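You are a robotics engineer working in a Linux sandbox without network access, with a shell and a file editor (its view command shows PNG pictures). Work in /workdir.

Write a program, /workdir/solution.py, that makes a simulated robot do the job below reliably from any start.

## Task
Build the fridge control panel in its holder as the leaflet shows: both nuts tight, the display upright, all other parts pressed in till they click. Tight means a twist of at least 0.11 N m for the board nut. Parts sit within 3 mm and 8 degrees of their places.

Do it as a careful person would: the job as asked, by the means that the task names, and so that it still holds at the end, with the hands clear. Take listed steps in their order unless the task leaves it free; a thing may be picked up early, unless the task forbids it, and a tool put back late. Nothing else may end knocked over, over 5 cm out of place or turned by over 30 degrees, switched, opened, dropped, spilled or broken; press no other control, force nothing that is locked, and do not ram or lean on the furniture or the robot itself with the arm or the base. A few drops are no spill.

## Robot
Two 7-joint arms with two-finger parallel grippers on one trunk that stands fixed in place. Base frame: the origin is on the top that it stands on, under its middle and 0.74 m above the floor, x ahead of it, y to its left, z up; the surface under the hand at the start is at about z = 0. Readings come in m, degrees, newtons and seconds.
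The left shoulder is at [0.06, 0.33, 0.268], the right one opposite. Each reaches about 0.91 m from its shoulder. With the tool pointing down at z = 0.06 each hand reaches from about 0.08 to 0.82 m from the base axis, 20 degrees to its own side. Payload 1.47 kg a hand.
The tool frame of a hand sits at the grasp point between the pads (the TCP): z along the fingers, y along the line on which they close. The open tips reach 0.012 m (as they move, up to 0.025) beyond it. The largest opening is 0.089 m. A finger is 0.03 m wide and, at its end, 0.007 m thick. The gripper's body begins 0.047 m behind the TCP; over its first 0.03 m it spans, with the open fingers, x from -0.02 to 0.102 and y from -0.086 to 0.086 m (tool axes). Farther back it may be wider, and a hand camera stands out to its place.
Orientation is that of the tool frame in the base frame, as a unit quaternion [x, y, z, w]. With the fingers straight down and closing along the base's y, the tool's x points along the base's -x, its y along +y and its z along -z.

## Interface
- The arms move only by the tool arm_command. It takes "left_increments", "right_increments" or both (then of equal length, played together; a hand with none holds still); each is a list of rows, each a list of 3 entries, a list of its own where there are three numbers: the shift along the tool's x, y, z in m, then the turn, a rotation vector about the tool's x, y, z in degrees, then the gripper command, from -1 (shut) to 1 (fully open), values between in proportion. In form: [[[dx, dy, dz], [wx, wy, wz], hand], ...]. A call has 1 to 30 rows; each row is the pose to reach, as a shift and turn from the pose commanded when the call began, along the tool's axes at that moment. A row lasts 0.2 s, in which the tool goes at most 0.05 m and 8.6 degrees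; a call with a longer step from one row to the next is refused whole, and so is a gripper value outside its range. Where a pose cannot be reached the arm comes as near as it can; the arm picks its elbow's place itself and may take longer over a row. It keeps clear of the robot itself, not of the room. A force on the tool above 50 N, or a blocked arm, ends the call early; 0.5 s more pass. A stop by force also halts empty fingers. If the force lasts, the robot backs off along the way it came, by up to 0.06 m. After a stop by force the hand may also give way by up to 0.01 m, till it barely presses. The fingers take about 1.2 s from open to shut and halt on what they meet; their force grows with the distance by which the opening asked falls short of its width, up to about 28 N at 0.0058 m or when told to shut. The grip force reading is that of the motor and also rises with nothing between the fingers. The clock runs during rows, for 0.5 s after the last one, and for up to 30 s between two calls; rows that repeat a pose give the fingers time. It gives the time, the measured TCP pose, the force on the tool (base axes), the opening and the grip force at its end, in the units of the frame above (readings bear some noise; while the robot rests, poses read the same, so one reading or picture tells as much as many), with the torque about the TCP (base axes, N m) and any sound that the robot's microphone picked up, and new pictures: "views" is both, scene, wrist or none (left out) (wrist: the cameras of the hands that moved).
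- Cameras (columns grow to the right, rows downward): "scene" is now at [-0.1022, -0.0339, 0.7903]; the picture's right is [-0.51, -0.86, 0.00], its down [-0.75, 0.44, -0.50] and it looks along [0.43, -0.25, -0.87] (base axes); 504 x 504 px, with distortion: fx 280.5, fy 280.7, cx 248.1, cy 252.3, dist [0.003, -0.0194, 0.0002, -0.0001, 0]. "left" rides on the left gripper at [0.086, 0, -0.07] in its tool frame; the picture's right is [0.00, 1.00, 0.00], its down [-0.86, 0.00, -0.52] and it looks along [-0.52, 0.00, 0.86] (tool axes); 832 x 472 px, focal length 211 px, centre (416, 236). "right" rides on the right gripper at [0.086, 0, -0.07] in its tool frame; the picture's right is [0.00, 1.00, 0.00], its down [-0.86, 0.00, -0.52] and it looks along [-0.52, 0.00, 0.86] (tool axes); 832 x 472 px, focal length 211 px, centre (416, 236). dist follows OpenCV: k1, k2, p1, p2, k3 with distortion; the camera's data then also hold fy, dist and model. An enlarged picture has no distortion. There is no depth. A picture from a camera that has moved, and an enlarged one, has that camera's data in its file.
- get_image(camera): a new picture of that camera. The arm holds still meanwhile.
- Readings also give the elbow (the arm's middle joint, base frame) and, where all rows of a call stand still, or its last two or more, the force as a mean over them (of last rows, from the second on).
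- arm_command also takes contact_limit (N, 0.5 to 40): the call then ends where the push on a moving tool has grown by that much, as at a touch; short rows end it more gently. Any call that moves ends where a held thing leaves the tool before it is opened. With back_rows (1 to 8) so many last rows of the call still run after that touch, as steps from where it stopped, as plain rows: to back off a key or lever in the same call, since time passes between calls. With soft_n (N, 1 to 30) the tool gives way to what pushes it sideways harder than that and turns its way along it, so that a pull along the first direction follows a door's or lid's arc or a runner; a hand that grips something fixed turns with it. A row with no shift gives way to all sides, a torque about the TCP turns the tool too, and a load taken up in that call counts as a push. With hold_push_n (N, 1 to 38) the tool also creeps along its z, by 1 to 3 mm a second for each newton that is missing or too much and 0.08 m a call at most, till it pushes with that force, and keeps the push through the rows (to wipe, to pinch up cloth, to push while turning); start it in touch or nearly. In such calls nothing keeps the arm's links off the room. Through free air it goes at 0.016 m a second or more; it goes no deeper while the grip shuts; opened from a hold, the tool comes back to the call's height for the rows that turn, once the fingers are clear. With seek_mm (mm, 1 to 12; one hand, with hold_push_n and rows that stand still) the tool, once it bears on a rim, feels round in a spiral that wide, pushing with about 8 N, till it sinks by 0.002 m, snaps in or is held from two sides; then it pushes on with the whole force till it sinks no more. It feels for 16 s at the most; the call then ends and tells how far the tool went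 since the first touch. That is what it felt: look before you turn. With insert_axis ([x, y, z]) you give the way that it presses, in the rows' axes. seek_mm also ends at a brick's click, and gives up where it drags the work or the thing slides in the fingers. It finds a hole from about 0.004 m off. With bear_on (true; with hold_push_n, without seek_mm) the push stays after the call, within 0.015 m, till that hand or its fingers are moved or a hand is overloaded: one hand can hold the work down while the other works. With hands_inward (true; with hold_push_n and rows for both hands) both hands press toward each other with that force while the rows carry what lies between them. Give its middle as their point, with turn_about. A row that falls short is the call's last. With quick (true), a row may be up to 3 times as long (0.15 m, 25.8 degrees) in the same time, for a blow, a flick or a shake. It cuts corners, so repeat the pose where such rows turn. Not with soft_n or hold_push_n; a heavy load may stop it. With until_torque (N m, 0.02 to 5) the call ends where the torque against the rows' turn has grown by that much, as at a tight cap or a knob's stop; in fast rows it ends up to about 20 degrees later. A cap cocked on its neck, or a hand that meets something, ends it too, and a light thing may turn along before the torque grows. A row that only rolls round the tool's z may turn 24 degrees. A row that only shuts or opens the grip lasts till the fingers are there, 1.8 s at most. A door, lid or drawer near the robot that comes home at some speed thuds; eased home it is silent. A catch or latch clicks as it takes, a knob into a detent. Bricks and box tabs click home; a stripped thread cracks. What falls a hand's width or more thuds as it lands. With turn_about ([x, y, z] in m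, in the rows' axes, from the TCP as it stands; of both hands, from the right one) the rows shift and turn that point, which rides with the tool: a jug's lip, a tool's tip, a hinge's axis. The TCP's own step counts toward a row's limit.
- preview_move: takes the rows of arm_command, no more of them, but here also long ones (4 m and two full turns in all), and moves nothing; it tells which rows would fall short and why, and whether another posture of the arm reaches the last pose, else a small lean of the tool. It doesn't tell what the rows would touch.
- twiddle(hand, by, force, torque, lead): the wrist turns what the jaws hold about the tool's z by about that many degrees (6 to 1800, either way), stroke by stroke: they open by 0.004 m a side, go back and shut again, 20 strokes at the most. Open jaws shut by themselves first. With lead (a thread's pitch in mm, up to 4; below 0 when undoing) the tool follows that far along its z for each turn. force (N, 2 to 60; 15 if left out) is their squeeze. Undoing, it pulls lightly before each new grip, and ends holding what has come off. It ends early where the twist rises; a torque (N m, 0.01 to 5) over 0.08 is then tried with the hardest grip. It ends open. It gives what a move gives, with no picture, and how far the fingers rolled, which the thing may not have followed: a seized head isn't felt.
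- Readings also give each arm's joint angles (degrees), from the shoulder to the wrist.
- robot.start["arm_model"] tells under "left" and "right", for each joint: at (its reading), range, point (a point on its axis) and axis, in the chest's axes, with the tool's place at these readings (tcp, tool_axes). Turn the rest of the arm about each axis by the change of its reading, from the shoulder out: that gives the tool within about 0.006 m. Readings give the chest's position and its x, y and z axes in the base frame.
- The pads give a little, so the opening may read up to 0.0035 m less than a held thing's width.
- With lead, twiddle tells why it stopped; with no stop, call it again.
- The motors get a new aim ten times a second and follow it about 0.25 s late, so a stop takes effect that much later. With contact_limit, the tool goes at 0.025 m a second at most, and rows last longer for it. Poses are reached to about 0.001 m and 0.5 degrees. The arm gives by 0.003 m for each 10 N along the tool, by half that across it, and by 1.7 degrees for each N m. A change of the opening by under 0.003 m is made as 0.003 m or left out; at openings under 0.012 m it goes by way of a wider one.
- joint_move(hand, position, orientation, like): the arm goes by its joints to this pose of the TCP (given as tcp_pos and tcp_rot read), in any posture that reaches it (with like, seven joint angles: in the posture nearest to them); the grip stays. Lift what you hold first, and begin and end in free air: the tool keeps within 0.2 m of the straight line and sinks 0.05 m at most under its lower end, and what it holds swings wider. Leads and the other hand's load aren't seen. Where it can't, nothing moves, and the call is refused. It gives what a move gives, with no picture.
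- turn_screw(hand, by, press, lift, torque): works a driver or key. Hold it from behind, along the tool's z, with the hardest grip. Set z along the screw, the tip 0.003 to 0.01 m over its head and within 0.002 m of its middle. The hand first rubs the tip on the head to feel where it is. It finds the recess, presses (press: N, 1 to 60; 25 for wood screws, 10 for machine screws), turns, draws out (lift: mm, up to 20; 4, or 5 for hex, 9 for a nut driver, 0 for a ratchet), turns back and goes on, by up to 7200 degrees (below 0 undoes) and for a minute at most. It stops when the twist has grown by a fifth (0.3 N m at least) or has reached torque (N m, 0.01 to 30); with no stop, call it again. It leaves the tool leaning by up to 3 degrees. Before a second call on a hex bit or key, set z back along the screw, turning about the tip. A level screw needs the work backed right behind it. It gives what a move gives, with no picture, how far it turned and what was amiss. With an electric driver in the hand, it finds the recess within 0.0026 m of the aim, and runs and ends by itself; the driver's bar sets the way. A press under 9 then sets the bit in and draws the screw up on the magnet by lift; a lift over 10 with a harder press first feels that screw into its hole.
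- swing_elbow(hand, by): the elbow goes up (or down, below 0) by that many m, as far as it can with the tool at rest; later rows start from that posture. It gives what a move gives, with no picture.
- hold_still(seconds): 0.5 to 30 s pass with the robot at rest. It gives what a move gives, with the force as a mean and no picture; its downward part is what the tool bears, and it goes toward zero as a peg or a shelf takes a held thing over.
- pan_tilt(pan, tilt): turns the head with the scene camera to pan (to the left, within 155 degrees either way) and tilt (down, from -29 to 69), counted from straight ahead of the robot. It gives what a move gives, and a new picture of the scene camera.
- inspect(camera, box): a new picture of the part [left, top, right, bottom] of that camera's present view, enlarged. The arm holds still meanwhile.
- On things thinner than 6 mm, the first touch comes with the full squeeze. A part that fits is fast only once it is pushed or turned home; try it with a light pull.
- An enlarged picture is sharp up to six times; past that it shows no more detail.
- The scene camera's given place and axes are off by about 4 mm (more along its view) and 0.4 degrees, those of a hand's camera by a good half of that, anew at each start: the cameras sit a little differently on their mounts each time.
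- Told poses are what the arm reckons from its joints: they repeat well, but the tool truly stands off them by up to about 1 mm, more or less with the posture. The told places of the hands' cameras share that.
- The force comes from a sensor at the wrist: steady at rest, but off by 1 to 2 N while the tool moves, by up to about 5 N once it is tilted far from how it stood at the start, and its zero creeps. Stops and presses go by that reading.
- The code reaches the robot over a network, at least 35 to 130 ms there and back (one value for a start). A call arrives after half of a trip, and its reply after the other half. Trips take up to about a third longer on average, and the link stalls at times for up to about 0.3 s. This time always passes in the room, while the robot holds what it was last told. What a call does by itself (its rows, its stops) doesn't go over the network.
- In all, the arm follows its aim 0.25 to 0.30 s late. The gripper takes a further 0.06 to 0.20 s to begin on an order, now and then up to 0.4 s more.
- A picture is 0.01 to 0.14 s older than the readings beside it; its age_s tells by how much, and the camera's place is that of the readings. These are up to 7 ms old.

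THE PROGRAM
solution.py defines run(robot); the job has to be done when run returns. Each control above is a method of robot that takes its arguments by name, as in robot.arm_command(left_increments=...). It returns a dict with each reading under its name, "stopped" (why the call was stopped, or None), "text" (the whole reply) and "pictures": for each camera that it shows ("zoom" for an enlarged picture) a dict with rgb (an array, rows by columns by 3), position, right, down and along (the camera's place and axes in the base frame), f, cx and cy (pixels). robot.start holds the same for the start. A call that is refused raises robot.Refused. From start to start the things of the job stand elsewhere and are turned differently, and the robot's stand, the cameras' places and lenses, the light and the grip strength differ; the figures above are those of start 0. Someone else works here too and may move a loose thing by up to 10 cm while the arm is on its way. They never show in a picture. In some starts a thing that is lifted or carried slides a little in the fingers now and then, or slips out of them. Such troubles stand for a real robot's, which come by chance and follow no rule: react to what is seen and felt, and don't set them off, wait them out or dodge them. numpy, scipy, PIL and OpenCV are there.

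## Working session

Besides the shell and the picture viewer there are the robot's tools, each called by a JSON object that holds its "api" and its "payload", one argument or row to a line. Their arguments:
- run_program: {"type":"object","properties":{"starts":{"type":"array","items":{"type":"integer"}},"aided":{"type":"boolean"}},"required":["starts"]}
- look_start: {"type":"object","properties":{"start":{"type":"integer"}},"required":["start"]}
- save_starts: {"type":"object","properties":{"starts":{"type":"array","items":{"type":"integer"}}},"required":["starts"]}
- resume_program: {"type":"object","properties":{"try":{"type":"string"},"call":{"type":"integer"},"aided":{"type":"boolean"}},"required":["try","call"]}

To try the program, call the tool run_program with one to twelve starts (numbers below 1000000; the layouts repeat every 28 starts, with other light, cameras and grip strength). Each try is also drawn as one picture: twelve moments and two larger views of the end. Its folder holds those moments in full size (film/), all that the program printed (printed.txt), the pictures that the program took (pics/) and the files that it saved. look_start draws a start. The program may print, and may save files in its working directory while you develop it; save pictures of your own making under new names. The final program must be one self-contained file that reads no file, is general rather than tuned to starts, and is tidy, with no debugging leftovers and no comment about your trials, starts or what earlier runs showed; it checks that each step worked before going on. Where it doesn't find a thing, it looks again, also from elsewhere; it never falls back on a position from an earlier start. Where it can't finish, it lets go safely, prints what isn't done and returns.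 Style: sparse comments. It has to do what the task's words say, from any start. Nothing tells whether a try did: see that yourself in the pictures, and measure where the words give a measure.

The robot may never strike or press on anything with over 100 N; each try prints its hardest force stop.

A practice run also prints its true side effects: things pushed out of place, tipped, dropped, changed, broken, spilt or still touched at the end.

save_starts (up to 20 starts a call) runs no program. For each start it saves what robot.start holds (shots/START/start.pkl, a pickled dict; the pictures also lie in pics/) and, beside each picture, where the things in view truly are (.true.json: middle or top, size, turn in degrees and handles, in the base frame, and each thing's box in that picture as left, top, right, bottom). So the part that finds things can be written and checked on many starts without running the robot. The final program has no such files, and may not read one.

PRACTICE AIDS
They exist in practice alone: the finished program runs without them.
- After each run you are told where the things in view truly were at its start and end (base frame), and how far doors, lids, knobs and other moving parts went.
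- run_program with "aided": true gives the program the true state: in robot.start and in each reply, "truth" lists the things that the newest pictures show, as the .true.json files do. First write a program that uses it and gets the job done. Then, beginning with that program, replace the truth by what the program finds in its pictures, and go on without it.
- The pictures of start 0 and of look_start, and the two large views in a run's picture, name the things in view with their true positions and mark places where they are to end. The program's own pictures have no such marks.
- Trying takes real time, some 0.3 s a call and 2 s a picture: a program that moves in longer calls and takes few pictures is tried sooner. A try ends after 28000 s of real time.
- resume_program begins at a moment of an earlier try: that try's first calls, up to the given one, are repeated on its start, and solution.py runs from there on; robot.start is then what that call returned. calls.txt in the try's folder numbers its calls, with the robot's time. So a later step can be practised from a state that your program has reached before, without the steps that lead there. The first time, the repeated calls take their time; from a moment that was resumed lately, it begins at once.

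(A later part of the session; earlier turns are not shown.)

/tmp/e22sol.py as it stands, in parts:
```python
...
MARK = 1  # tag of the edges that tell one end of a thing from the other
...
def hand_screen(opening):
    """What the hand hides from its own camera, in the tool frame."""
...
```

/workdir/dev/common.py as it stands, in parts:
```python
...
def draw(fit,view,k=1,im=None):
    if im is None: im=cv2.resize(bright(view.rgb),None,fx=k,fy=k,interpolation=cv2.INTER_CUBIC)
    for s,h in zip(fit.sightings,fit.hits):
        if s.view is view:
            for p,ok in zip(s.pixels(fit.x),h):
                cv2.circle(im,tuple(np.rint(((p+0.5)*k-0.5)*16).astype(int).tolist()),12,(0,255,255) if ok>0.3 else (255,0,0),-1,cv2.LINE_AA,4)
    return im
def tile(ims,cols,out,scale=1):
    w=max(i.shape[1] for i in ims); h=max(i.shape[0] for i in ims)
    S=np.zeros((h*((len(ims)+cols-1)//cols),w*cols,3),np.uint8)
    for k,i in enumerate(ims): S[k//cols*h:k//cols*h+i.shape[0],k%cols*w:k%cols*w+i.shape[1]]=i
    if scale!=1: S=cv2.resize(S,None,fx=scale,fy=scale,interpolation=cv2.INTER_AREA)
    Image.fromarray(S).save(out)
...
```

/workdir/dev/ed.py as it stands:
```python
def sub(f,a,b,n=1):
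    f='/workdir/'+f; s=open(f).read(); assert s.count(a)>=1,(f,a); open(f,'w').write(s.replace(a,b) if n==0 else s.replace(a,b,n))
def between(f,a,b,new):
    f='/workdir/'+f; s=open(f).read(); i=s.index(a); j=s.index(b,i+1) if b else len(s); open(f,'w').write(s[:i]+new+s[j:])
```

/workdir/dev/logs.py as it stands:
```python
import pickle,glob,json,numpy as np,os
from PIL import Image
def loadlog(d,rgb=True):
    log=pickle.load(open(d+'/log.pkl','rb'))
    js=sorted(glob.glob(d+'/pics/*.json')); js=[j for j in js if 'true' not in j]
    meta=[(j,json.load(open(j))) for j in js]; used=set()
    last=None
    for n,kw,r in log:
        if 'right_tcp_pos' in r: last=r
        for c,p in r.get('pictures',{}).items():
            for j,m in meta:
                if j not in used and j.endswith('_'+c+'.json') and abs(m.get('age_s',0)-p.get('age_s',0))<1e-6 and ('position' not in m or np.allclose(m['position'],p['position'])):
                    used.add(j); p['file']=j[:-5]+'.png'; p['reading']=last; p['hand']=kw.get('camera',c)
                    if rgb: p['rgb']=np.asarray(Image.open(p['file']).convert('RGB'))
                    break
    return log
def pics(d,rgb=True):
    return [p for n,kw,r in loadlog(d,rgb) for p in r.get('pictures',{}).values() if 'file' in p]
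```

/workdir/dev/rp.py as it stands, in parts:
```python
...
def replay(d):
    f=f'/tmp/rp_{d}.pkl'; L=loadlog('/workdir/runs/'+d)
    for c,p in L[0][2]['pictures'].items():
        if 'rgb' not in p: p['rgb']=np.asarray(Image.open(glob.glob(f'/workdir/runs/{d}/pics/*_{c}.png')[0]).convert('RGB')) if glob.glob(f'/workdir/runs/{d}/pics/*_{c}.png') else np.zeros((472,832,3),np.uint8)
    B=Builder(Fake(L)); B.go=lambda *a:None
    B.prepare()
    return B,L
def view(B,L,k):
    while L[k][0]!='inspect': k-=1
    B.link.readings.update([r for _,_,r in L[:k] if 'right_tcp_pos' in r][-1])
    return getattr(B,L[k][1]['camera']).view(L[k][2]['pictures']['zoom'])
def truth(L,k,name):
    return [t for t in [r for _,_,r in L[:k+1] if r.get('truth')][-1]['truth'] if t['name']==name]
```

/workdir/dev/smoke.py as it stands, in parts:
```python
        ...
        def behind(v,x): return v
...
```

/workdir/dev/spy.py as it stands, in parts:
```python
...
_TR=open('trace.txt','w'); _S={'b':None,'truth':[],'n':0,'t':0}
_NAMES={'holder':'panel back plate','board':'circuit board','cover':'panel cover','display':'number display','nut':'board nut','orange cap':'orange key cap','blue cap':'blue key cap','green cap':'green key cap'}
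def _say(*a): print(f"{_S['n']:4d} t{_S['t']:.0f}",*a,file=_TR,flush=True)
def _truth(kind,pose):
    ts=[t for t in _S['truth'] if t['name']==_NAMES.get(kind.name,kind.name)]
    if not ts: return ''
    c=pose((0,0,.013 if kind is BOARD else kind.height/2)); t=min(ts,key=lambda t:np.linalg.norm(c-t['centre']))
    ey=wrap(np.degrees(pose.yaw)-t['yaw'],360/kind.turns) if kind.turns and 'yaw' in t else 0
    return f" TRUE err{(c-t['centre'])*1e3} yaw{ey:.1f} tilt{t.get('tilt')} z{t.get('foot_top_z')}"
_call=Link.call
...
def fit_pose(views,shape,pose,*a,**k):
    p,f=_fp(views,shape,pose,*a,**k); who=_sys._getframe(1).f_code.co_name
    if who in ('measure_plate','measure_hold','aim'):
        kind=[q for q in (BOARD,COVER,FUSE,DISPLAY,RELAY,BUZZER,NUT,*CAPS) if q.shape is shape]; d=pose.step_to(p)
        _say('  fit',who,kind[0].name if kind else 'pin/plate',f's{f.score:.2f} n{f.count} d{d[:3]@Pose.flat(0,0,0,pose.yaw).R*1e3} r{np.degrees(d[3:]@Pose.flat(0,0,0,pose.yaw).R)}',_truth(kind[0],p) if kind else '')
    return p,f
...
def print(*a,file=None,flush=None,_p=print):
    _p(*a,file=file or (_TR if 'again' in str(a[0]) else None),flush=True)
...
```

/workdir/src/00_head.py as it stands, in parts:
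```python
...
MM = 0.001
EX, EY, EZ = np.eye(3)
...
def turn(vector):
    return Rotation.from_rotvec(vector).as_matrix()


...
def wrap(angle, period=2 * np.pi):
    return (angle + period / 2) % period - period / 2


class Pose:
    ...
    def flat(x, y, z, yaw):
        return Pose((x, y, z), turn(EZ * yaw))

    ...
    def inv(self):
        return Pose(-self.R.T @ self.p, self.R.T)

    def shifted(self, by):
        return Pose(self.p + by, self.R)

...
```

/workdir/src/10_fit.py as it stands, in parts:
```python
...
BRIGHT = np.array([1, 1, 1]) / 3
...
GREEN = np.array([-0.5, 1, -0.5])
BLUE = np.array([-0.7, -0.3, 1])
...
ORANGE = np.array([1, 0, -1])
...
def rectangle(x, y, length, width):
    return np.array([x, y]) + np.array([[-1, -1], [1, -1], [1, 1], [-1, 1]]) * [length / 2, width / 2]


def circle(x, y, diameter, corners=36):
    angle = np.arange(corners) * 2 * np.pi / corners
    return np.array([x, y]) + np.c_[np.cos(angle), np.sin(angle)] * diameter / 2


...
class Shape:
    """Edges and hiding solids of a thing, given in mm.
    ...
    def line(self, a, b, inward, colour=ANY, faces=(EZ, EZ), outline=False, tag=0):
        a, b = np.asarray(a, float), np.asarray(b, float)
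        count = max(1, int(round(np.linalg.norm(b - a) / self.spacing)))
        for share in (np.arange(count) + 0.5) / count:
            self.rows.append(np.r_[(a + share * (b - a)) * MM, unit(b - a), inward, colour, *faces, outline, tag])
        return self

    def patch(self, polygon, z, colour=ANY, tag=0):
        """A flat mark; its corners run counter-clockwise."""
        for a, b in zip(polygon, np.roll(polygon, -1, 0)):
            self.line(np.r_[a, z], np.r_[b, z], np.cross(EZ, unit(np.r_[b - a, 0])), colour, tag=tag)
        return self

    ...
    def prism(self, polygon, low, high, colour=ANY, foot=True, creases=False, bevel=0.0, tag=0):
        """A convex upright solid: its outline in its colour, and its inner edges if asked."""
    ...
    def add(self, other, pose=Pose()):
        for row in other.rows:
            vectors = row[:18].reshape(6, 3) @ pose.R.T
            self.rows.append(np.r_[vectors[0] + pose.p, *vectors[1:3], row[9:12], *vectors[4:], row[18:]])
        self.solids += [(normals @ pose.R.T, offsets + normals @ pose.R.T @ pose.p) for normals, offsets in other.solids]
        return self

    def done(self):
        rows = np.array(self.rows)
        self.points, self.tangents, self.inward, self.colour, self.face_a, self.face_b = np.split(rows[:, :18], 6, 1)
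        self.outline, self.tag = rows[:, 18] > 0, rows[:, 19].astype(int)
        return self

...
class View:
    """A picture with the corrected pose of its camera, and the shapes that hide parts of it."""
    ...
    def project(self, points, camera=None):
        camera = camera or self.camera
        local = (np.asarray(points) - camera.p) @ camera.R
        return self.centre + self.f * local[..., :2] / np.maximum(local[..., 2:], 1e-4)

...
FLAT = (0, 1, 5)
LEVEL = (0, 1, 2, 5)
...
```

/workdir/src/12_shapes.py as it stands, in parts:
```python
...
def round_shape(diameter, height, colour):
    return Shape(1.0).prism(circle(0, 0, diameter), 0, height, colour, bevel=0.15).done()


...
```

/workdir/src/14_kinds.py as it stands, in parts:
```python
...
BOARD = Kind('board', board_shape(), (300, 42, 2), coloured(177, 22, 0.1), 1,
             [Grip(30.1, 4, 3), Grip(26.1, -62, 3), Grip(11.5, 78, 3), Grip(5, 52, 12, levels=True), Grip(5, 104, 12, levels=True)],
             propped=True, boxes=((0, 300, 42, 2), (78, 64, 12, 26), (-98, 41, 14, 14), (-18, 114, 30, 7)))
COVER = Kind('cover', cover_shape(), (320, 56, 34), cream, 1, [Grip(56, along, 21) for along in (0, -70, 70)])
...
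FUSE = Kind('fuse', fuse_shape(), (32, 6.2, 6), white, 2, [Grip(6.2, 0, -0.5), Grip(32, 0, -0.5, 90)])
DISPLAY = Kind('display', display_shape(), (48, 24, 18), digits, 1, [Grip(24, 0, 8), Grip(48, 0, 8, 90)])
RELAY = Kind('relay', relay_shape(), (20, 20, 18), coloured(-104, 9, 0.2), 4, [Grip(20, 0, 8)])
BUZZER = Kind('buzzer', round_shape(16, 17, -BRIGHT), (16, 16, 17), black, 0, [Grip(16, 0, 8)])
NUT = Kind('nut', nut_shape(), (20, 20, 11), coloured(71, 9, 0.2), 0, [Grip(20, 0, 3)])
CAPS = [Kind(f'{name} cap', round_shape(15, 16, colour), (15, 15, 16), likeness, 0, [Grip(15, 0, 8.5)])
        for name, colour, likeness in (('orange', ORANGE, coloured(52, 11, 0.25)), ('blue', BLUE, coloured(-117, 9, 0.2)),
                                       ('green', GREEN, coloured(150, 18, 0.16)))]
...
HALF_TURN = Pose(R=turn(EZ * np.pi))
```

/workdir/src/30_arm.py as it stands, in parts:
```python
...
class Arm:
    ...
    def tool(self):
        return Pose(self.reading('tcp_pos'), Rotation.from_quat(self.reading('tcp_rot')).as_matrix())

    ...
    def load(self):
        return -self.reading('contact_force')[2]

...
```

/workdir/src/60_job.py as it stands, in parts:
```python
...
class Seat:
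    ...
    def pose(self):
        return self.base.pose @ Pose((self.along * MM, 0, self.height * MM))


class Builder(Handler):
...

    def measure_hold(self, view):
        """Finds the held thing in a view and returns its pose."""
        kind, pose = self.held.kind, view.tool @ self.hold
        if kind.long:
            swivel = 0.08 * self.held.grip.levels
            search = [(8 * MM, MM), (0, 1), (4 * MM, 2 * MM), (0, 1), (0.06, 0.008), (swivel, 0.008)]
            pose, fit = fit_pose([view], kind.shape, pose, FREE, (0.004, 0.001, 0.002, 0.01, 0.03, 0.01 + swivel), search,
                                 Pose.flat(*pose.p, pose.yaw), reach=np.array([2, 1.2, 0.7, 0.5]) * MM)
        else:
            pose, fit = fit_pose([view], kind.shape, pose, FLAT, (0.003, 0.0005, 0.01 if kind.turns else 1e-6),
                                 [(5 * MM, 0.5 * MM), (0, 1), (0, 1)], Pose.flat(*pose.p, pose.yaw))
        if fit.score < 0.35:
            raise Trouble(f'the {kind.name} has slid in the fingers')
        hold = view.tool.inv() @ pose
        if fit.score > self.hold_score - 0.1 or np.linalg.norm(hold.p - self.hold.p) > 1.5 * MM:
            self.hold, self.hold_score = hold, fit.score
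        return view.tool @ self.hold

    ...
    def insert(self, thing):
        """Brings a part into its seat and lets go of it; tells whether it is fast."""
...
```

```bash
cd /workdir && cat dev/common.py | head -40; cat > dev/h1.py <<'E'
# offline: hold fits with z free. h1.py runs...
from rp import *
NAMES={'display':'number display','nut':'board nut','orange cap':'orange key cap','blue cap':'blue key cap','green cap':'green key cap'}
KINDS={k.name:k for k in (FUSE,DISPLAY,RELAY,BUZZER,NUT,*CAPS)}
out=[]
for d in sys.argv[2:]:
    B,L=replay(d); seen={}
    for l in open(f'runs/{d}/trace.txt'):
        if 'take ==' in l: seen={}
        if 'fit measure_hold' not in l: continue
        name=l.split('measure_hold ')[1].split(' s0')[0].split(' s1')[0]
        if name not in KINDS: continue
        seen[name]=seen.get(name,0)+1
        if seen[name]>3: continue
        k=int(l.split()[0]); kind=KINDS[name]; v=view(B,L,k)
        ts=truth(L,k,NAMES.get(name,name))
        if not ts: continue
        t=min(ts,key=lambda t:np.linalg.norm(v.tool.p-t['centre']))
        if np.linalg.norm(v.tool.p-t['centre'])>.05: continue
        yaw=v.tool.yaw+(wrap(np.radians(t['yaw'])-v.tool.yaw+np.pi/2,2*np.pi)-np.pi/2>np.pi/2)*np.pi if kind in(DISPLAY,) else v.tool.yaw
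        c=np.array(t['centre'],float); c[2]=(c[2]+np.mean(t['foot_top_z']))/2
        loc=v.tool.inv()(c); loc[1]=0; c=v.tool(loc)
        true=Pose.flat(*c[:2],c[2]-kind.height/2,yaw)
        out.append((d,k,name,seen[name],v.tool,true,v.rgb,v.camera,v.f,v.centre,B.right.tint,B.right.opening,B.right.joints))
pickle.dump([(a,b,c,d,(e.p,e.R),(f.p,f.R),cv2.imencode('.png',g)[1],(h.p,h.R),*r) for a,b,c,d,e,f,g,h,*r in out],open(sys.argv[1],'wb')); print(len(out))
E
(python dev/h1.py /tmp/h_a.pkl 030_start{84,98,108,110,91,103} & python dev/h1.py /tmp/h_b.pkl 030_start{93,97,101,87,92,109}; wait); ls -la /tmp/h_?.pkl
```

```text
import sys,glob,os,pickle,json
sys.path.insert(0,'/workdir/dev')
from logs import *
from PIL import Image
for _f in sorted(glob.glob('/workdir/src/*.py')): exec(compile(open(_f).read(),_f,'exec'),globals())
np.set_printoptions(precision=4,suppress=True,linewidth=200)
def bright(rgb): return (255*(rgb/255.)**0.7).astype(np.uint8)
def draw(fit,view,k=1,im=None):
    if im is None: im=cv2.resize(bright(view.rgb),None,fx=k,fy=k,interpolation=cv2.INTER_CUBIC)
    for s,h in zip(fit.sightings,fit.hits):
        if s.view is view:
            for p,ok in zip(s.pixels(fit.x),h):
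                cv2.circle(im,tuple(np.rint(((p+0.5)*k-0.5)*16).astype(int).tolist()),12,(0,255,255) if ok>0.3 else (255,0,0),-1,cv2.LINE_AA,4)
    return im
def tile(ims,cols,out,scale=1):
    w=max(i.shape[1] for i in ims); h=max(i.shape[0] for i in ims)
    S=np.zeros((h*((len(ims)+cols-1)//cols),w*cols,3),np.uint8)
    for k,i in enumerate(ims): S[k//cols*h:k//cols*h+i.shape[0],k%cols*w:k%cols*w+i.shape[1]]=i
    if scale!=1: S=cv2.resize(S,None,fx=scale,fy=scale,interpolation=cv2.INTER_AREA)
    Image.fromarray(S).save(out)
def ortho(view,pose,z,u0,u1,v0,v1,s=6,grid=10):
    U,V=np.meshgrid(np.arange(u0,u1,1/s),np.arange(v1,v0,-1/s))
    m=view.project(pose(np.stack([U,V,U*0+z],-1)*MM)).astype(np.float32)
    im=bright(cv2.remap(view.rgb,m,None,cv2.INTER_CUBIC))
    if grid:
        for k in range(int(np.ceil(u0/grid)),int(u1/grid)+1):
            x=int(round((k*grid-u0)*s)); cv2.putText(im,str(k*grid),(x+2,12),0,0.4,(255,255,0))
            for j in range(int(np.ceil(v0/grid)),int(v1/grid)+1):
                cv2.circle(im,(x,int(round((v1-j*grid)*s))),1,(255,0,255),-1)
    return im
def loadpic(f):
    j=json.load(open(f.replace('.png','.json'))); j={k:(np.array(v) if isinstance(v,list) else v) for k,v in j.items()}
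    j['rgb']=np.asarray(Image.open(f).convert('RGB')); j['file']=f; return j
93
119
-rw-r--r-- 1 agent agent 39356069 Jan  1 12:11 /tmp/h_a.pkl
-rw-r--r-- 1 agent agent 52728517 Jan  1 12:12 /tmp/h_b.pkl
```

```bash
cd /workdir && cat > dev/h2.py <<'E'
from common import *
KINDS={k.name:k for k in (FUSE,DISPLAY,RELAY,BUZZER,NUT,*CAPS)}
def samples():
    for f in sorted(glob.glob('/tmp/h_?.pkl')):
        for d,k,name,nth,tool,true,png,cam,f_,centre,tint,opening,q in pickle.load(open(f,'rb')):
            tool,true,cam=Pose(*tool),Pose(*true),Pose(*cam)
            pic=dict(rgb=cv2.imdecode(png,1),position=cam.p,right=cam.R[:,0],down=cam.R[:,1],along=cam.R[:,2],f=f_,cx=centre[0]+.5,cy=centre[1]+.5)
            yield d,k,KINDS[name],nth,true,View(pic,np.zeros(6),tint,tool,[(hand_screen(opening),tool)])
def flat(view,kind,pose):
    return fit_pose([view], kind.shape, pose, FLAT, (0.003, 0.0005, 0.01 if kind.turns else 1e-6),[(5 * MM, 0.5 * MM), (0, 1), (0, 1)], Pose.flat(*pose.p, pose.yaw))
def level(view,kind,pose,sz=0.003):
    return fit_pose([view], kind.shape, pose, LEVEL, (0.003, 0.0005, sz, 0.01 if kind.turns else 1e-6),[(5 * MM, 0.5 * MM), (0, 1), (5*MM,.7*MM), (0, 1)], Pose.flat(*pose.p, pose.yaw))
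if __name__=='__main__':
    np.set_printoptions(precision=1,suppress=True,linewidth=200)
    res={}
    for d,k,kind,nth,true,view in samples():
        row=[]
        for fn,dz in ((flat,0),(level,0),(level,3.3),(flat,3.3)):
            p,f=fn(view,kind,true.shifted(EZ*dz*MM)); e=(p.p-true.p)@Pose.flat(0,0,0,view.tool.yaw).R*1e3
            row+=[e[0],e[2],f.score]
        res.setdefault((kind.name.split()[-1],min(nth,2)),[]).append(row)
    for key,rows in sorted(res.items()):
        r=np.array(rows); print(key,len(r),' | '.join(f"x{r[:,i].mean():.1f}±{r[:,i].std():.1f} z{r[:,i+1].mean():.1f}±{r[:,i+1].std():.1f} max{np.abs(r[:,i+1]).max():.1f} s{r[:,i+2].mean():.2f}" for i in (0,3,6,9)))
    pickle.dump(res,open('/tmp/hres.pkl','wb'))
E
time python dev/h2.py
```

```text
('buzzer', 1) 10 x0.4±1.0 z0.0±0.0 max0.0 s0.68 | x-1.9±0.6 z-2.2±0.5 max2.7 s0.92 | x-1.4±1.6 z-1.7±1.3 max2.6 s0.89 | x3.5±1.1 z3.3±0.0 max3.3 s0.60
('buzzer', 2) 13 x0.6±0.7 z0.0±0.0 max0.0 s0.63 | x-0.9±0.9 z-1.4±0.7 max2.3 s0.67 | x1.0±1.8 z0.9±1.6 max4.3 s0.66 | x3.1±2.5 z3.3±0.0 max3.3 s0.62
('cap', 1) 21 x0.8±0.5 z0.0±0.0 max0.0 s0.83 | x0.3±0.5 z-0.6±0.7 max2.3 s0.83 | x0.5±0.6 z-0.3±1.0 max2.7 s0.83 | x3.2±0.5 z3.3±0.0 max3.3 s0.54
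('cap', 2) 28 x0.9±0.5 z0.0±0.0 max0.0 s0.84 | x0.7±0.4 z-0.2±0.6 max1.5 s0.84 | x0.9±0.7 z0.0±0.8 max2.9 s0.83 | x3.3±0.5 z3.3±0.0 max3.3 s0.57
('display', 1) 10 x-0.2±0.8 z0.0±0.0 max0.0 s0.66 | x-0.6±0.6 z-0.7±0.4 max1.1 s0.70 | x-0.6±0.6 z-0.7±0.4 max1.1 s0.70 | x1.4±1.8 z3.3±0.0 max3.3 s0.55
('display', 2) 14 x-0.3±0.8 z0.0±0.0 max0.0 s0.65 | x-0.8±0.7 z-0.7±0.7 max1.9 s0.66 | x-0.8±0.7 z-0.8±0.5 max2.0 s0.67 | x1.5±0.8 z3.3±0.0 max3.3 s0.57
('fuse', 1) 19 x-0.1±1.0 z0.0±0.0 max0.0 s0.88 | x0.7±0.8 z0.7±0.9 max2.8 s0.90 | x1.4±0.8 z1.2±0.9 max3.1 s0.93 | x2.9±1.6 z3.3±0.0 max3.3 s0.81
('fuse', 2) 20 x-0.2±0.7 z0.0±0.0 max0.0 s0.86 | x1.2±0.9 z1.1±1.0 max3.0 s0.93 | x0.9±1.9 z1.8±1.5 max4.6 s0.90 | x1.6±2.8 z3.3±0.0 max3.3 s0.82
('nut', 1) 24 x0.3±0.7 z0.0±0.0 max0.0 s0.94 | x0.1±0.6 z-0.2±0.4 max1.2 s0.95 | x0.2±0.6 z-0.1±0.4 max1.1 s0.95 | x3.2±0.8 z3.3±0.0 max3.3 s0.56
('nut', 2) 28 x0.4±0.7 z0.0±0.0 max0.0 s0.93 | x0.2±0.7 z-0.2±0.4 max1.1 s0.93 | x0.3±0.7 z-0.1±0.4 max1.0 s0.93 | x3.4±0.9 z3.3±0.0 max3.3 s0.58
('relay', 1) 11 x-0.4±0.7 z0.0±0.0 max0.0 s0.66 | x-1.4±1.6 z-1.2±1.9 max3.4 s0.80 | x-0.5±2.0 z0.0±2.3 max3.6 s0.76 | x1.9±0.7 z3.3±0.0 max3.3 s0.60
('relay', 2) 14 x-0.4±0.8 z0.0±0.0 max0.0 s0.64 | x-1.9±0.6 z-2.0±0.5 max2.7 s0.81 | x-1.5±1.3 z-1.4±1.6 max4.1 s0.80 | x2.0±0.8 z3.3±0.0 max3.3 s0.58
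real	0m12.208s
user	0m11.221s
sys	0m0.294s
```

```bash
cd /workdir && sed -n 1,44p src/12_shapes.py | head -0; sed -n 76,111p src/12_shapes.py; cat > dev/h3.py <<'E'
from h2 import *
ims=[];done=set()
for d,k,kind,nth,true,view in samples():
    key=(kind.name,min(nth,2))
    if kind.name in('buzzer','relay','display') and key not in done and d.endswith('103'):
        done.add(key); p,f=flat(view,kind,true); im=draw(f,view,1); c=view.project(true((0,0,.009))).astype(int)
        ims.append(cv2.resize(np.pad(im,((300,300),(300,300),(0,0)))[c[1]+130:c[1]+470,c[0]+150:c[0]+450],None,fx=1.6,fy=1.6))
tile(ims,3,'/tmp/s.png')
E
python dev/h3.py
```

```text
def display_shape():
    shape = Shape(1.5).prism(rectangle(0, 0, 47.8, 23.8), 0, 18, -BRIGHT, creases=True, bevel=0.3)
    return shape.patch(rectangle(0, -9.6, 42.6, 2.5), 18, BRIGHT, MARK).done()


def cover_shape():
    shape = Shape(2.5).prism(rectangle(0, 0, 320, 56), 0, 33.8, creases=True)
    shape.patch(rectangle(12, 0, 48.5, 25.5), 33.8, -BRIGHT)
    for x in KEYS:
        shape.patch(circle(x, 0, 17.1, 24), 33.8, -BRIGHT, MARK)
    return shape.done()


def nut_shape():
    return Shape(1.0).prism(circle(0, 0, 20.1), 0, 11, YELLOW, bevel=0.45).patch(circle(0, 0, 4.9, 12), 11, -BRIGHT).done()


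def round_shape(diameter, height, colour):
    return Shape(1.0).prism(circle(0, 0, diameter), 0, height, colour, bevel=0.15).done()


def relay_shape():
    return Shape(1.0).prism(rectangle(0, 0, 20, 20), 0, 18, BLUE, creases=True, bevel=0.15).done()


LEAFLET_LEAN = Pose(R=turn(EX * np.radians(62)))


def leaflet_shape():
    """The ruled sheet, which leans back from its foot."""
    sheet = Shape(8.0).patch(rectangle(0, 148.5, 420, 297), 0)
    for x in (-202, -121.5, -40.5, 40.5, 121.5, 202):
        sheet.line((x, 8, 0), (x, 272, 0), EX)
    for y in (8, 140, 272):
        sheet.line((-202, y, 0), (202, y, 0), EY)
    return Shape(8.0).add(sheet, LEAFLET_LEAN).done()
```

View /tmp/s.png

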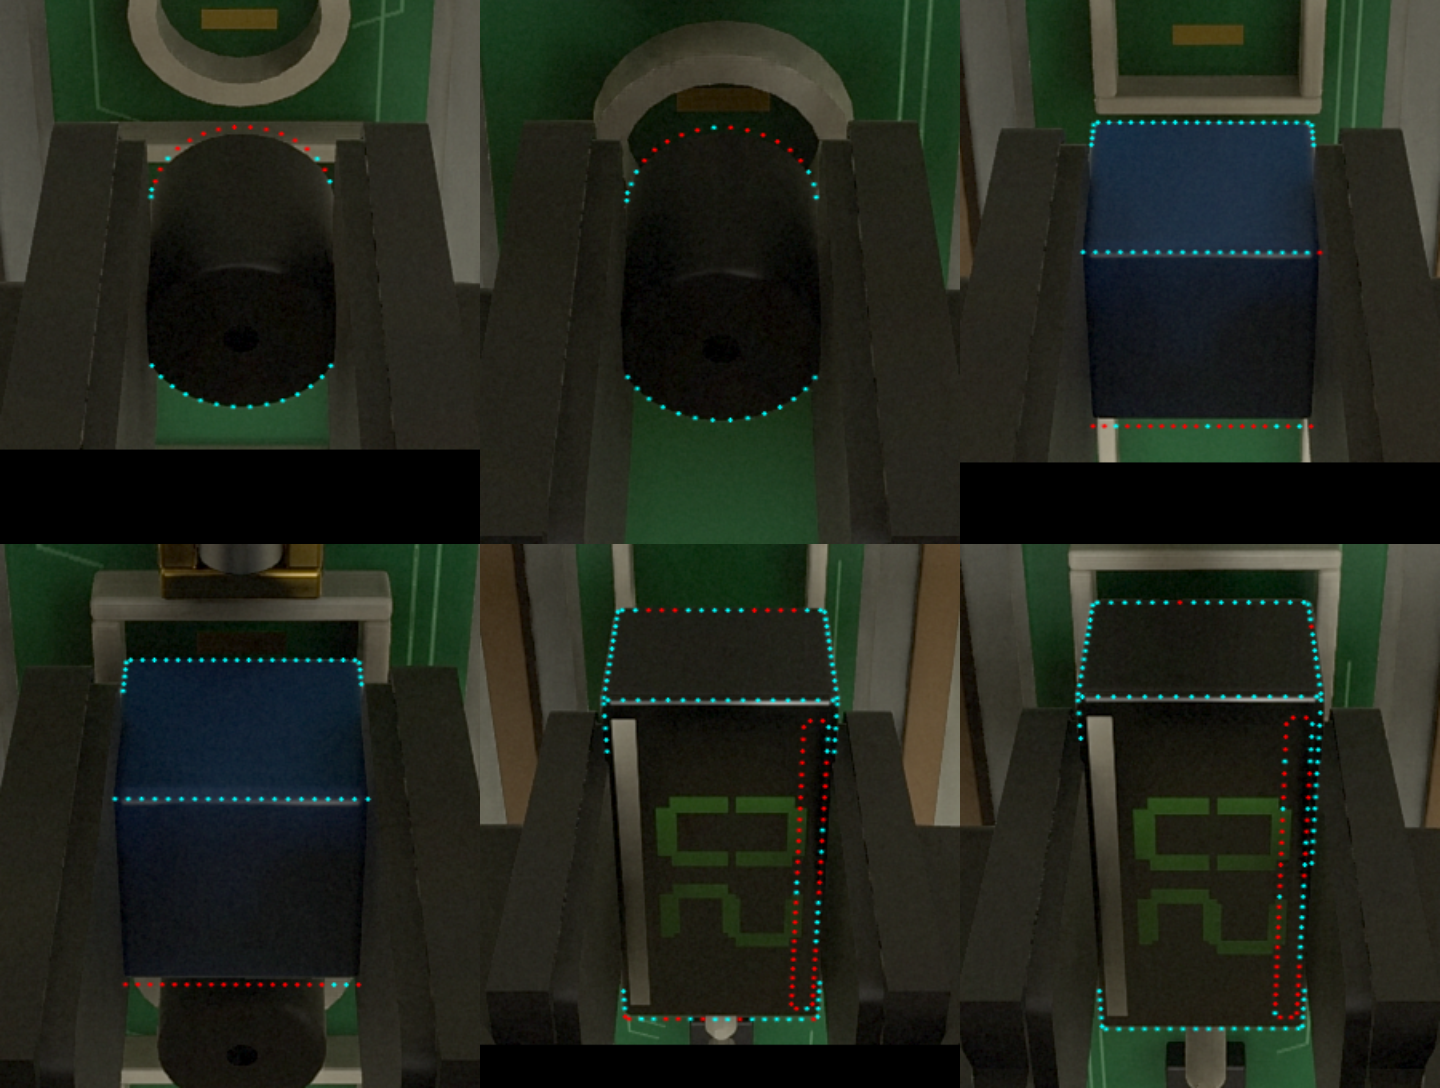

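```bash
cd /workdir && cat > dev/h3.py <<'E'
from h2 import *
S=[(kind,nth,true,view) for d,k,kind,nth,true,view in samples() if kind.name in sys.argv[1].split(',') or kind.name.endswith(sys.argv[1])]
def disp(b,h=18): return Shape(1.5).prism(rectangle(0, 0, 48, 24), 0, h, -BRIGHT, creases=True, bevel=b).patch(rectangle(0, -9.6, 42.6, 2.5), 18, BRIGHT, MARK).done()
def fuse(b):
    tube = Shape(1.0).prism(circle(0, 0, 6.2, 24), -16, 16,bevel=b)
    shape = Shape(1.0).add(tube, Pose((0, 0, 3 * MM), turn(EY * np.pi / 2)))
    for side in (-1, 1): shape.line((side * 9.7, -2, 5.7), (side * 9.7, 2, 5.7), -side * EX)
    return shape.done()
col={'orange':ORANGE,'blue':BLUE,'green':GREEN}
make={'buzzer':lambda k,b:Shape(1.0).prism(circle(0,0,16),0,17,-BRIGHT,bevel=b).done(),'relay':lambda k,b:Shape(1.0).prism(rectangle(0,0,20,20),0,18,BLUE,creases=True,bevel=b).done(),
 'cap':lambda k,b:Shape(1.0).prism(circle(0,0,15),0,16,col[k.name.split()[0]],bevel=b).done(),'display':lambda k,b:disp(b),'fuse':lambda k,b:fuse(b)}
for name in dict.fromkeys(k.name.split()[-1] for k,*_ in S):
  for b in {'fuse':(-.1,0,.1)}.get(name,(.15,.25,.35,.45)):
    R={1:[],2:[]}
    for kind,nth,true,view in S:
        if kind.name.split()[-1]!=name: continue
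        k2=replace(kind,shape=make[name](kind,b)); row=[]
        if name=='display': true=max((true,true@HALF_TURN),key=lambda t:flat(view,k2,t)[1].score)
        for fn,dz in ((flat,0),(level,0),(level,3.3)):
            p,f=fn(view,k2,true.shifted(EZ*dz*MM)); e=(p.p-true.p)@Pose.flat(0,0,0,view.tool.yaw).R*1e3; row+=[e[0],e[2],f.score]
        R[min(nth,2)].append(row)
    for n,rows in R.items():
        r=np.array(rows); print(name,b,n,' | '.join(f"x{r[:,i].mean():.1f}±{r[:,i].std():.1f} z{r[:,i+1].mean():.1f}±{r[:,i+1].std():.1f} s{r[:,i+2].mean():.2f}" for i in (0,3,6)))
E
(python dev/h3.py buzzer,relay > /tmp/o1 & (python dev/h3.py cap; python dev/h3.py display) > /tmp/o2; wait); cat /tmp/o1 /tmp/o2
```

```text
buzzer 0.15 1 x0.4±1.0 z0.0±0.0 s0.68 | x-1.9±0.6 z-2.2±0.5 s0.92 | x-1.4±1.6 z-1.7±1.3 s0.89
buzzer 0.15 2 x0.6±0.7 z0.0±0.0 s0.63 | x-0.9±0.9 z-1.4±0.7 s0.67 | x1.0±1.8 z0.9±1.6 s0.66
buzzer 0.25 1 x0.1±1.0 z0.0±0.0 s0.91 | x-0.9±0.6 z-1.0±0.5 s0.92 | x-0.8±0.6 z-0.9±0.5 s0.92
buzzer 0.25 2 x0.3±0.7 z0.0±0.0 s0.66 | x-0.7±0.6 z-0.9±0.7 s0.67 | x0.5±1.3 z0.6±1.4 s0.65
buzzer 0.35 1 x0.0±0.9 z0.0±0.0 s0.91 | x0.1±0.6 z0.1±0.5 s0.91 | x0.2±0.6 z0.2±0.5 s0.91
buzzer 0.35 2 x0.1±0.7 z0.0±0.0 s0.68 | x-0.2±0.7 z-0.3±0.6 s0.68 | x1.0±0.8 z0.8±0.6 s0.66
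buzzer 0.45 1 x0.0±0.8 z0.0±0.0 s0.87 | x1.2±0.6 z1.2±0.5 s0.90 | x1.3±0.6 z1.4±0.5 s0.91
buzzer 0.45 2 x-0.1±0.7 z0.0±0.0 s0.68 | x0.3±0.7 z0.4±0.6 s0.69 | x1.2±0.8 z1.2±0.6 s0.68
relay 0.15 1 x-0.4±0.7 z0.0±0.0 s0.66 | x-1.4±1.6 z-1.2±1.9 s0.80 | x-0.5±2.0 z0.0±2.3 s0.76
relay 0.15 2 x-0.4±0.8 z0.0±0.0 s0.64 | x-1.9±0.6 z-2.0±0.5 s0.81 | x-1.5±1.3 z-1.4±1.6 s0.80
relay 0.25 1 x-0.2±0.8 z0.0±0.0 s0.81 | x-0.5±1.5 z-0.2±1.8 s0.80 | x-0.0±1.8 z0.4±2.1 s0.77
relay 0.25 2 x-0.2±0.8 z0.0±0.0 s0.76 | x-1.0±0.6 z-1.1±0.5 s0.81 | x-0.6±1.3 z-0.5±1.6 s0.79
relay 0.35 1 x-0.1±0.8 z0.0±0.0 s0.82 | x0.1±0.9 z0.3±1.0 s0.79 | x0.5±1.6 z0.9±1.9 s0.77
relay 0.35 2 x-0.1±0.8 z0.0±0.0 s0.80 | x-0.1±0.6 z-0.1±0.5 s0.81 | x0.1±0.8 z0.2±0.8 s0.79
relay 0.45 1 x-0.0±0.7 z0.0±0.0 s0.74 | x0.5±0.5 z0.7±0.7 s0.78 | x0.6±0.4 z0.8±0.7 s0.78
relay 0.45 2 x-0.0±0.7 z0.0±0.0 s0.74 | x0.8±0.6 z0.9±0.5 s0.78 | x0.8±0.6 z1.0±0.5 s0.79
cap 0.15 1 x0.8±0.5 z0.0±0.0 s0.83 | x0.3±0.5 z-0.6±0.7 s0.83 | x0.5±0.6 z-0.3±1.0 s0.83
cap 0.15 2 x0.9±0.5 z0.0±0.0 s0.84 | x0.7±0.4 z-0.2±0.6 s0.84 | x0.9±0.7 z0.0±0.8 s0.83
cap 0.25 1 x0.9±0.5 z0.0±0.0 s0.83 | x1.4±0.5 z0.6±0.7 s0.83 | x1.5±0.5 z0.8±0.7 s0.83
cap 0.25 2 x1.0±0.5 z0.0±0.0 s0.83 | x1.7±0.4 z0.9±0.6 s0.84 | x1.8±0.5 z1.1±0.6 s0.84
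cap 0.35 1 x1.1±0.5 z0.0±0.0 s0.73 | x2.4±0.5 z1.7±0.7 s0.81 | x2.6±0.5 z2.0±0.7 s0.81
cap 0.35 2 x1.2±0.5 z0.0±0.0 s0.70 | x2.7±0.5 z2.0±0.7 s0.82 | x2.9±0.4 z2.3±0.6 s0.82
cap 0.45 1 x1.3±0.5 z0.0±0.0 s0.63 | x3.1±0.9 z2.5±1.1 s0.78 | x3.6±0.5 z3.1±0.8 s0.79
cap 0.45 2 x1.2±0.6 z0.0±0.0 s0.59 | x3.4±0.9 z2.7±1.2 s0.80 | x3.9±0.4 z3.4±0.7 s0.81
display 0.15 1 x-0.7±0.8 z0.0±0.0 s0.80 | x-1.6±0.6 z-1.9±0.4 s0.93 | x-1.5±0.6 z-1.6±0.5 s0.91
display 0.15 2 x-0.7±0.7 z0.0±0.0 s0.81 | x-1.7±0.7 z-1.7±0.7 s0.88 | x-1.1±0.6 z-0.8±0.9 s0.84
display 0.25 1 x-0.6±0.7 z0.0±0.0 s0.82 | x-1.2±0.6 z-1.3±0.4 s0.93 | x-1.1±0.6 z-1.2±0.4 s0.93
display 0.25 2 x-0.4±0.7 z0.0±0.0 s0.84 | x-1.3±0.7 z-1.3±0.7 s0.88 | x-1.0±0.5 z-0.7±1.0 s0.87
display 0.35 1 x-0.2±0.8 z0.0±0.0 s0.88 | x-0.6±0.6 z-0.7±0.4 s0.93 | x-0.6±0.6 z-0.7±0.4 s0.93
display 0.35 2 x-0.3±0.8 z0.0±0.0 s0.88 | x-0.9±0.7 z-0.9±0.5 s0.90 | x-0.8±0.6 z-0.7±0.6 s0.89
display 0.45 1 x-0.1±0.9 z0.0±0.0 s0.92 | x-0.1±0.6 z-0.1±0.4 s0.91 | x-0.1±0.6 z-0.1±0.4 s0.92
display 0.45 2 x-0.2±0.8 z0.0±0.0 s0.90 | x-0.4±0.7 z-0.3±0.5 s0.90 | x-0.2±0.6 z-0.1±0.7 s0.90
```

```bash
cd /workdir && python - <<'E'
import sys; sys.path.insert(0,'dev')
from ed import *
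f='src/12_shapes.py'
sub(f,"rectangle(0, 0, 47.8, 23.8), 0, 18, -BRIGHT, creases=True, bevel=0.3","rectangle(0, 0, 48, 24), 0, 18, -BRIGHT, creases=True, bevel=0.45")
sub(f,"0, 18, BLUE, creases=True, bevel=0.15","0, 18, BLUE, creases=True, bevel=0.35")
sub(f,"""def round_shape(diameter, height, colour):
    return Shape(1.0).prism(circle(0, 0, diameter), 0, height, colour, bevel=0.15).done()""","""def round_shape(diameter, height, colour, bevel):
    return Shape(1.0).prism(circle(0, 0, diameter), 0, height, colour, bevel=bevel).done()""")
f='src/14_kinds.py'
sub(f,"round_shape(16, 17, -BRIGHT)","round_shape(16, 17, -BRIGHT, 0.35)")
sub(f,"round_shape(15, 16, colour)","round_shape(15, 16, colour, 0.15)")
E
cat > dev/h3.py <<'E'
from h2 import *
S=[(kind,nth,true,view) for d,k,kind,nth,true,view in samples() if kind.name.endswith(sys.argv[1])]
def fuse(b,line,dia):
    tube = Shape(1.0).prism(circle(0, 0, dia, 24), -16, 16,bevel=b)
    shape = Shape(1.0).add(tube, Pose((0, 0, 3 * MM), turn(EY * np.pi / 2)))
    for side in (-1, 1): shape.line((side * line, -2, 5.7), (side * line, 2, 5.7), -side * EX)
    return shape.done()
col={'orange':ORANGE,'blue':BLUE,'green':GREEN}
make={'cap':lambda k,h,b:Shape(1.0).prism(circle(0,0,15),0,h,col[k.name.split()[0]],bevel=b).done(),'fuse':lambda k,*a:fuse(*a)}
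name=sys.argv[1]
for b in {'fuse':((0,9.7,6.2),(0,9.7,6.35),(0,9.7,6.5),(.15,9.7,6.6),(.3,9.7,7),(-.2,9.7,6))}.get(name,((15.5,0),(15.3,0),(15.5,.05),(15.2,-.1))):
    R={1:[],2:[]}
    for kind,nth,true,view in S:
        k2=replace(kind,shape=make[name](kind,*b)); row=[]
        for fn,dz in ((flat,0),(level,0),(level,1.5)):
            p,f=fn(view,k2,true.shifted(EZ*dz*MM)); e=(p.p-true.p)@Pose.flat(0,0,0,view.tool.yaw).R*1e3; row+=[e[0],e[2],f.score]
        R[min(nth,2) if name=='cap' else 1+(view.tool.R[2,0]<0)].append(row)
    for n,rows in R.items():
        r=np.array(rows); print(name,b,n,len(r),' | '.join(f"x{r[:,i].mean():.1f}±{r[:,i].std():.1f} z{r[:,i+1].mean():.1f}±{r[:,i+1].std():.1f} s{r[:,i+2].mean():.2f}" for i in (0,3,6)))
E
(python dev/h3.py fuse > /tmp/o1 & python dev/h3.py cap > /tmp/o2; wait); cat /tmp/o1 /tmp/o2
```

```text
fuse (0, 9.7, 6.2) 1 12 x0.5±0.8 z0.0±0.0 s0.96 | x0.6±0.6 z0.2±0.7 s0.96 | x0.6±0.6 z0.2±0.7 s0.96
fuse (0, 9.7, 6.2) 2 27 x-0.4±0.8 z0.0±0.0 s0.83 | x1.2±1.0 z1.2±1.0 s0.89 | x1.6±1.0 z1.5±0.9 s0.91
fuse (0, 9.7, 6.35) 1 12 x0.5±0.8 z0.0±0.0 s0.97 | x0.5±0.6 z-0.0±0.6 s0.96 | x0.5±0.6 z0.0±0.6 s0.97
fuse (0, 9.7, 6.35) 2 27 x-0.5±0.8 z0.0±0.0 s0.90 | x0.9±0.8 z1.1±0.8 s0.92 | x1.3±0.8 z1.3±0.8 s0.92
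fuse (0, 9.7, 6.5) 1 12 x0.5±0.8 z0.0±0.0 s0.95 | x0.4±0.6 z-0.3±0.6 s0.96 | x0.4±0.6 z-0.2±0.6 s0.96
fuse (0, 9.7, 6.5) 2 27 x-0.6±0.8 z0.0±0.0 s0.93 | x0.3±0.9 z0.6±0.8 s0.93 | x0.6±0.8 z0.9±0.9 s0.93
fuse (0.15, 9.7, 6.6) 1 12 x0.4±0.9 z0.0±0.0 s0.94 | x0.9±0.6 z0.9±0.8 s0.95 | x0.9±0.6 z1.1±0.7 s0.96
fuse (0.15, 9.7, 6.6) 2 27 x-0.4±0.8 z0.0±0.0 s0.90 | x1.0±0.8 z1.0±0.9 s0.92 | x1.1±0.8 z1.1±0.9 s0.92
fuse (0.3, 9.7, 7) 1 12 x0.8±1.3 z0.0±0.0 s0.81 | x1.2±0.6 z1.7±0.9 s0.93 | x1.2±0.6 z1.8±0.8 s0.95
fuse (0.3, 9.7, 7) 2 27 x-0.4±0.8 z0.0±0.0 s0.90 | x0.1±1.0 z0.1±0.9 s0.90 | x0.3±0.8 z0.4±0.7 s0.91
fuse (-0.2, 9.7, 6) 1 12 x0.2±0.8 z0.0±0.0 s0.87 | x-0.0±0.6 z-1.4±0.6 s0.97 | x-0.0±0.6 z-1.3±0.6 s0.97
fuse (-0.2, 9.7, 6) 2 27 x-0.7±0.8 z0.0±0.0 s0.89 | x-0.6±0.9 z-0.0±1.1 s0.88 | x-0.0±0.8 z0.5±0.8 s0.87
cap (15.5, 0) 1 21 x0.5±0.5 z0.0±0.0 s0.80 | x-0.2±0.4 z-0.9±0.7 s0.83 | x-0.1±0.4 z-0.8±0.7 s0.83
cap (15.5, 0) 2 28 x0.6±0.5 z0.0±0.0 s0.83 | x0.1±0.4 z-0.5±0.6 s0.84 | x0.3±0.6 z-0.4±0.7 s0.83
cap (15.3, 0) 1 21 x0.4±0.5 z0.0±0.0 s0.82 | x0.2±0.4 z-0.3±0.7 s0.83 | x0.3±0.4 z-0.2±0.7 s0.83
cap (15.3, 0) 2 28 x0.5±0.5 z0.0±0.0 s0.84 | x0.5±0.4 z0.0±0.6 s0.84 | x0.6±0.5 z0.1±0.6 s0.83
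cap (15.5, 0.05) 1 21 x0.5±0.5 z0.0±0.0 s0.83 | x0.3±0.4 z-0.3±0.7 s0.83 | x0.4±0.4 z-0.2±0.7 s0.83
cap (15.5, 0.05) 2 28 x0.6±0.5 z0.0±0.0 s0.84 | x0.7±0.4 z0.0±0.6 s0.84 | x0.7±0.4 z0.1±0.6 s0.84
cap (15.2, -0.1) 1 21 x0.3±0.5 z0.0±0.0 s0.78 | x-0.6±0.4 z-1.2±0.6 s0.83 | x-0.6±0.4 z-1.1±0.7 s0.83
cap (15.2, -0.1) 2 28 x0.4±0.5 z0.0±0.0 s0.81 | x-0.3±0.4 z-0.8±0.6 s0.83 | x-0.2±0.5 z-0.8±0.6 s0.83
```

```bash
cd /workdir && python - <<'E'
import sys; sys.path.insert(0,'dev')
from ed import *
sub('src/14_kinds.py',"round_shape(15, 16, colour, 0.15)","round_shape(15, 15.3, colour, 0)")
sub('src/12_shapes.py',"circle(0, 0, 6.2, 24), -16, 16","circle(0, 0, 6.5, 24), -16, 16")
E
cat > dev/h4.py <<'E'
from h2 import *
import re
np.set_printoptions(precision=1,suppress=True,linewidth=200)
res={}; Ls={}
def truth(L,k,name): return [t for t in [r for _,_,r in L[:k+1] if r.get('truth')][-1]['truth'] if t['name']==name]
for d,k,kind,nth,true,view in samples():
    if nth!=2: continue
    if d not in Ls: Ls={d:(loadlog('runs/'+d,False),open(f'runs/{d}/trace.txt').read().split('\n'))}
    L,tr=Ls[d]; base=COVER if 'cap' in kind.name else BOARD
    t=truth(L,k,'panel cover' if base is COVER else 'circuit board')[0]
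    if t['centre'][2]>.0395: continue
    bp=Pose.flat(*t['centre'][:2],.018 if base is COVER else .026,np.radians(t['yaw']))
    F=Pose.flat(0,0,0,view.tool.yaw).R
    old=[np.array(re.findall(r'-?\d+\.\d*',l.split('TRUE err')[1].split(']')[0]),float) for l in tr if l.split()[:1]==[str(k)] and 'TRUE err' in l and ' fit ' in l]
    if len(old)<2: continue
    if kind is DISPLAY: true=max((true,true@HALF_TURN),key=lambda t:flat(view,kind,t)[1].score)
    p,f=level(view,kind,true); eh=(p.p-true.p)@F*1e3; v=view.behind([(kind.shape,p)])
    b1,f1=fit_pose([v],base.shape,bp,FLAT,(0.003,0.003,0.005),[(3*MM,.6*MM)]*2+[(0,1)])
    b2,f2=fit_pose([v],base.shape,b1,LEVEL,(0.003,0.003,0.002,0.005))
    u=bp.inv()(true.p)*[1,0,0]
    e1=(b1(u)-bp(u))@F*1e3; e2=(b2(u)-bp(u))@F*1e3
    res.setdefault(kind.name.split()[-1],[]).append([((old[0]-old[1])@F)[0],eh[0]-e1[0],eh[0]-e2[0],e2[2],eh[2]-e2[2],eh[1]-e2[1],f1.score,f2.score])
for key,rows in res.items():
    r=np.array(rows); print(key,len(r),' '.join(f'{n} {r[:,i].mean():.2f}±{r[:,i].std():.2f}' for i,n in enumerate('old LF LL basez relz rely s1 s2'.split())))
E
time python dev/h4.py
```

```text
nut 24 old 0.33±0.75 LF 0.37±0.51 LL 0.28±0.53 basez 0.15±0.41 relz -0.36±0.40 rely -0.02±0.69 s1 0.77±0.08 s2 0.78±0.07
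fuse 12 old -0.24±0.91 LF 0.69±0.70 LL 0.63±0.69 basez 0.05±0.26 relz 0.00±0.54 rely -0.10±0.71 s1 0.82±0.05 s2 0.82±0.04
buzzer 10 old 0.93±0.88 LF 0.20±0.61 LL 0.12±0.65 basez 0.13±0.23 relz -0.41±0.59 rely 0.08±0.43 s1 0.93±0.01 s2 0.93±0.01
relay 11 old 0.30±0.61 LF 0.30±0.47 LL 0.18±0.43 basez 0.19±0.30 relz -0.22±0.39 rely 0.12±0.65 s1 0.68±0.05 s2 0.68±0.04
display 10 old 0.96±1.55 LF 0.25±0.38 LL 0.08±0.33 basez 0.32±0.34 relz -0.59±0.39 rely -0.05±0.50 s1 0.76±0.02 s2 0.76±0.02
cap 21 old 0.00±0.66 LF -0.33±0.48 LL -0.24±0.47 basez -0.13±0.36 relz 0.09±0.56 rely 0.21±0.71 s1 0.85±0.07 s2 0.84±0.06
real	0m10.324s
user	0m9.445s
sys	0m0.336s
```

```bash
cd /workdir && cat > dev/h5.py <<'E'
from h2 import *
def two(view,kind,pose,margin=.04):
    fits=[fit_pose([view], kind.shape, pose.shifted(-EZ*drop*MM), LEVEL, (0.003, 0.0005, 0.002, 0.01 if kind.turns else 1e-6),[(5 * MM, 0.5 * MM), (0, 1), (0,1), (0, 1)], Pose.flat(*pose.p, pose.yaw)) for drop in (0,1.5,3,4.5,6)]
    return fits[np.argmax([f.score-0.012*i for i,(p,f) in enumerate(fits)])]
def one(view,kind,pose):
    return fit_pose([view], kind.shape, pose, LEVEL, (0.003, 0.0005, 0.003, 0.01 if kind.turns else 1e-6),[(5 * MM, 0.5 * MM), (0, 1), (5*MM,.5*MM), (0, 1)], Pose.flat(*pose.p, pose.yaw))
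res={}; rng=np.random.default_rng(0)
for i,(d,k,kind,nth,true,view) in enumerate(samples()):
    if i%2!=int(sys.argv[1]): continue
    if kind is DISPLAY: true=max((true,true@HALF_TURN),key=lambda t:flat(view,kind,t)[1].score)
    F=Pose.flat(0,0,0,view.tool.yaw).R; row=[]
    for dz in (0,3.5):
        off=F@np.array([rng.normal()*1.5,0,dz+rng.normal()*.6])*MM
        for fn in (one,two):
            p,f=fn(view,kind,true.shifted(off)); e=(p.p-true.p)@F*1e3; row+=[e[0],e[2]]
    res.setdefault(kind.name.split()[-1],[]).append(row)
pickle.dump(res,open(f'/tmp/hres{sys.argv[1]}.pkl','wb'))
E
cat > dev/h6.py <<'E'
import pickle,numpy as np
A,B=(pickle.load(open(f'/tmp/hres{i}.pkl','rb')) for i in (0,1))
for key in A:
    r=np.array(A[key]+B[key]); print(key,len(r),' | '.join(f"x{r[:,i].mean():.1f}±{r[:,i].std():.1f} z{r[:,i+1].mean():.1f}±{r[:,i+1].std():.1f} bad{(np.abs(r[:,i+1])>1.8).sum()}" for i in range(0,r.shape[1],2)))
E
time (python dev/h5.py 0 & python dev/h5.py 1; wait); python dev/h6.py
```

```text
nut 52 x0.1±0.6 z-0.2±0.4 bad0 | x0.1±0.6 z-0.2±0.4 bad0 | x0.3±0.6 z-0.1±0.4 bad0 | x0.4±0.7 z0.0±0.4 bad0
fuse 39 x0.5±1.0 z0.5±1.1 bad6 | x0.2±1.2 z0.1±0.9 bad3 | x0.2±2.1 z1.4±1.4 bad14 | x0.4±1.2 z0.4±1.1 bad5
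buzzer 23 x-0.1±0.7 z-0.2±0.6 bad0 | x-0.3±0.8 z-0.4±0.9 bad1 | x0.3±1.2 z1.1±1.4 bad5 | x0.1±0.8 z0.0±0.9 bad1
relay 25 x-0.0±1.1 z0.1±1.2 bad1 | x-0.2±0.6 z-0.2±0.6 bad0 | x0.2±1.2 z0.4±1.4 bad2 | x-0.1±0.6 z-0.1±0.6 bad0
display 24 x-0.3±0.6 z-0.2±0.5 bad0 | x-0.2±0.6 z-0.1±0.6 bad0 | x-0.2±0.6 z-0.1±0.6 bad0 | x-0.2±0.6 z-0.1±0.6 bad0
cap 49 x0.4±0.5 z-0.1±0.6 bad1 | x0.4±0.4 z-0.1±0.6 bad1 | x0.6±0.7 z0.1±0.8 bad1 | x0.7±0.5 z0.2±0.6 bad0
real	0m16.433s
user	0m27.795s
sys	0m0.460s
```

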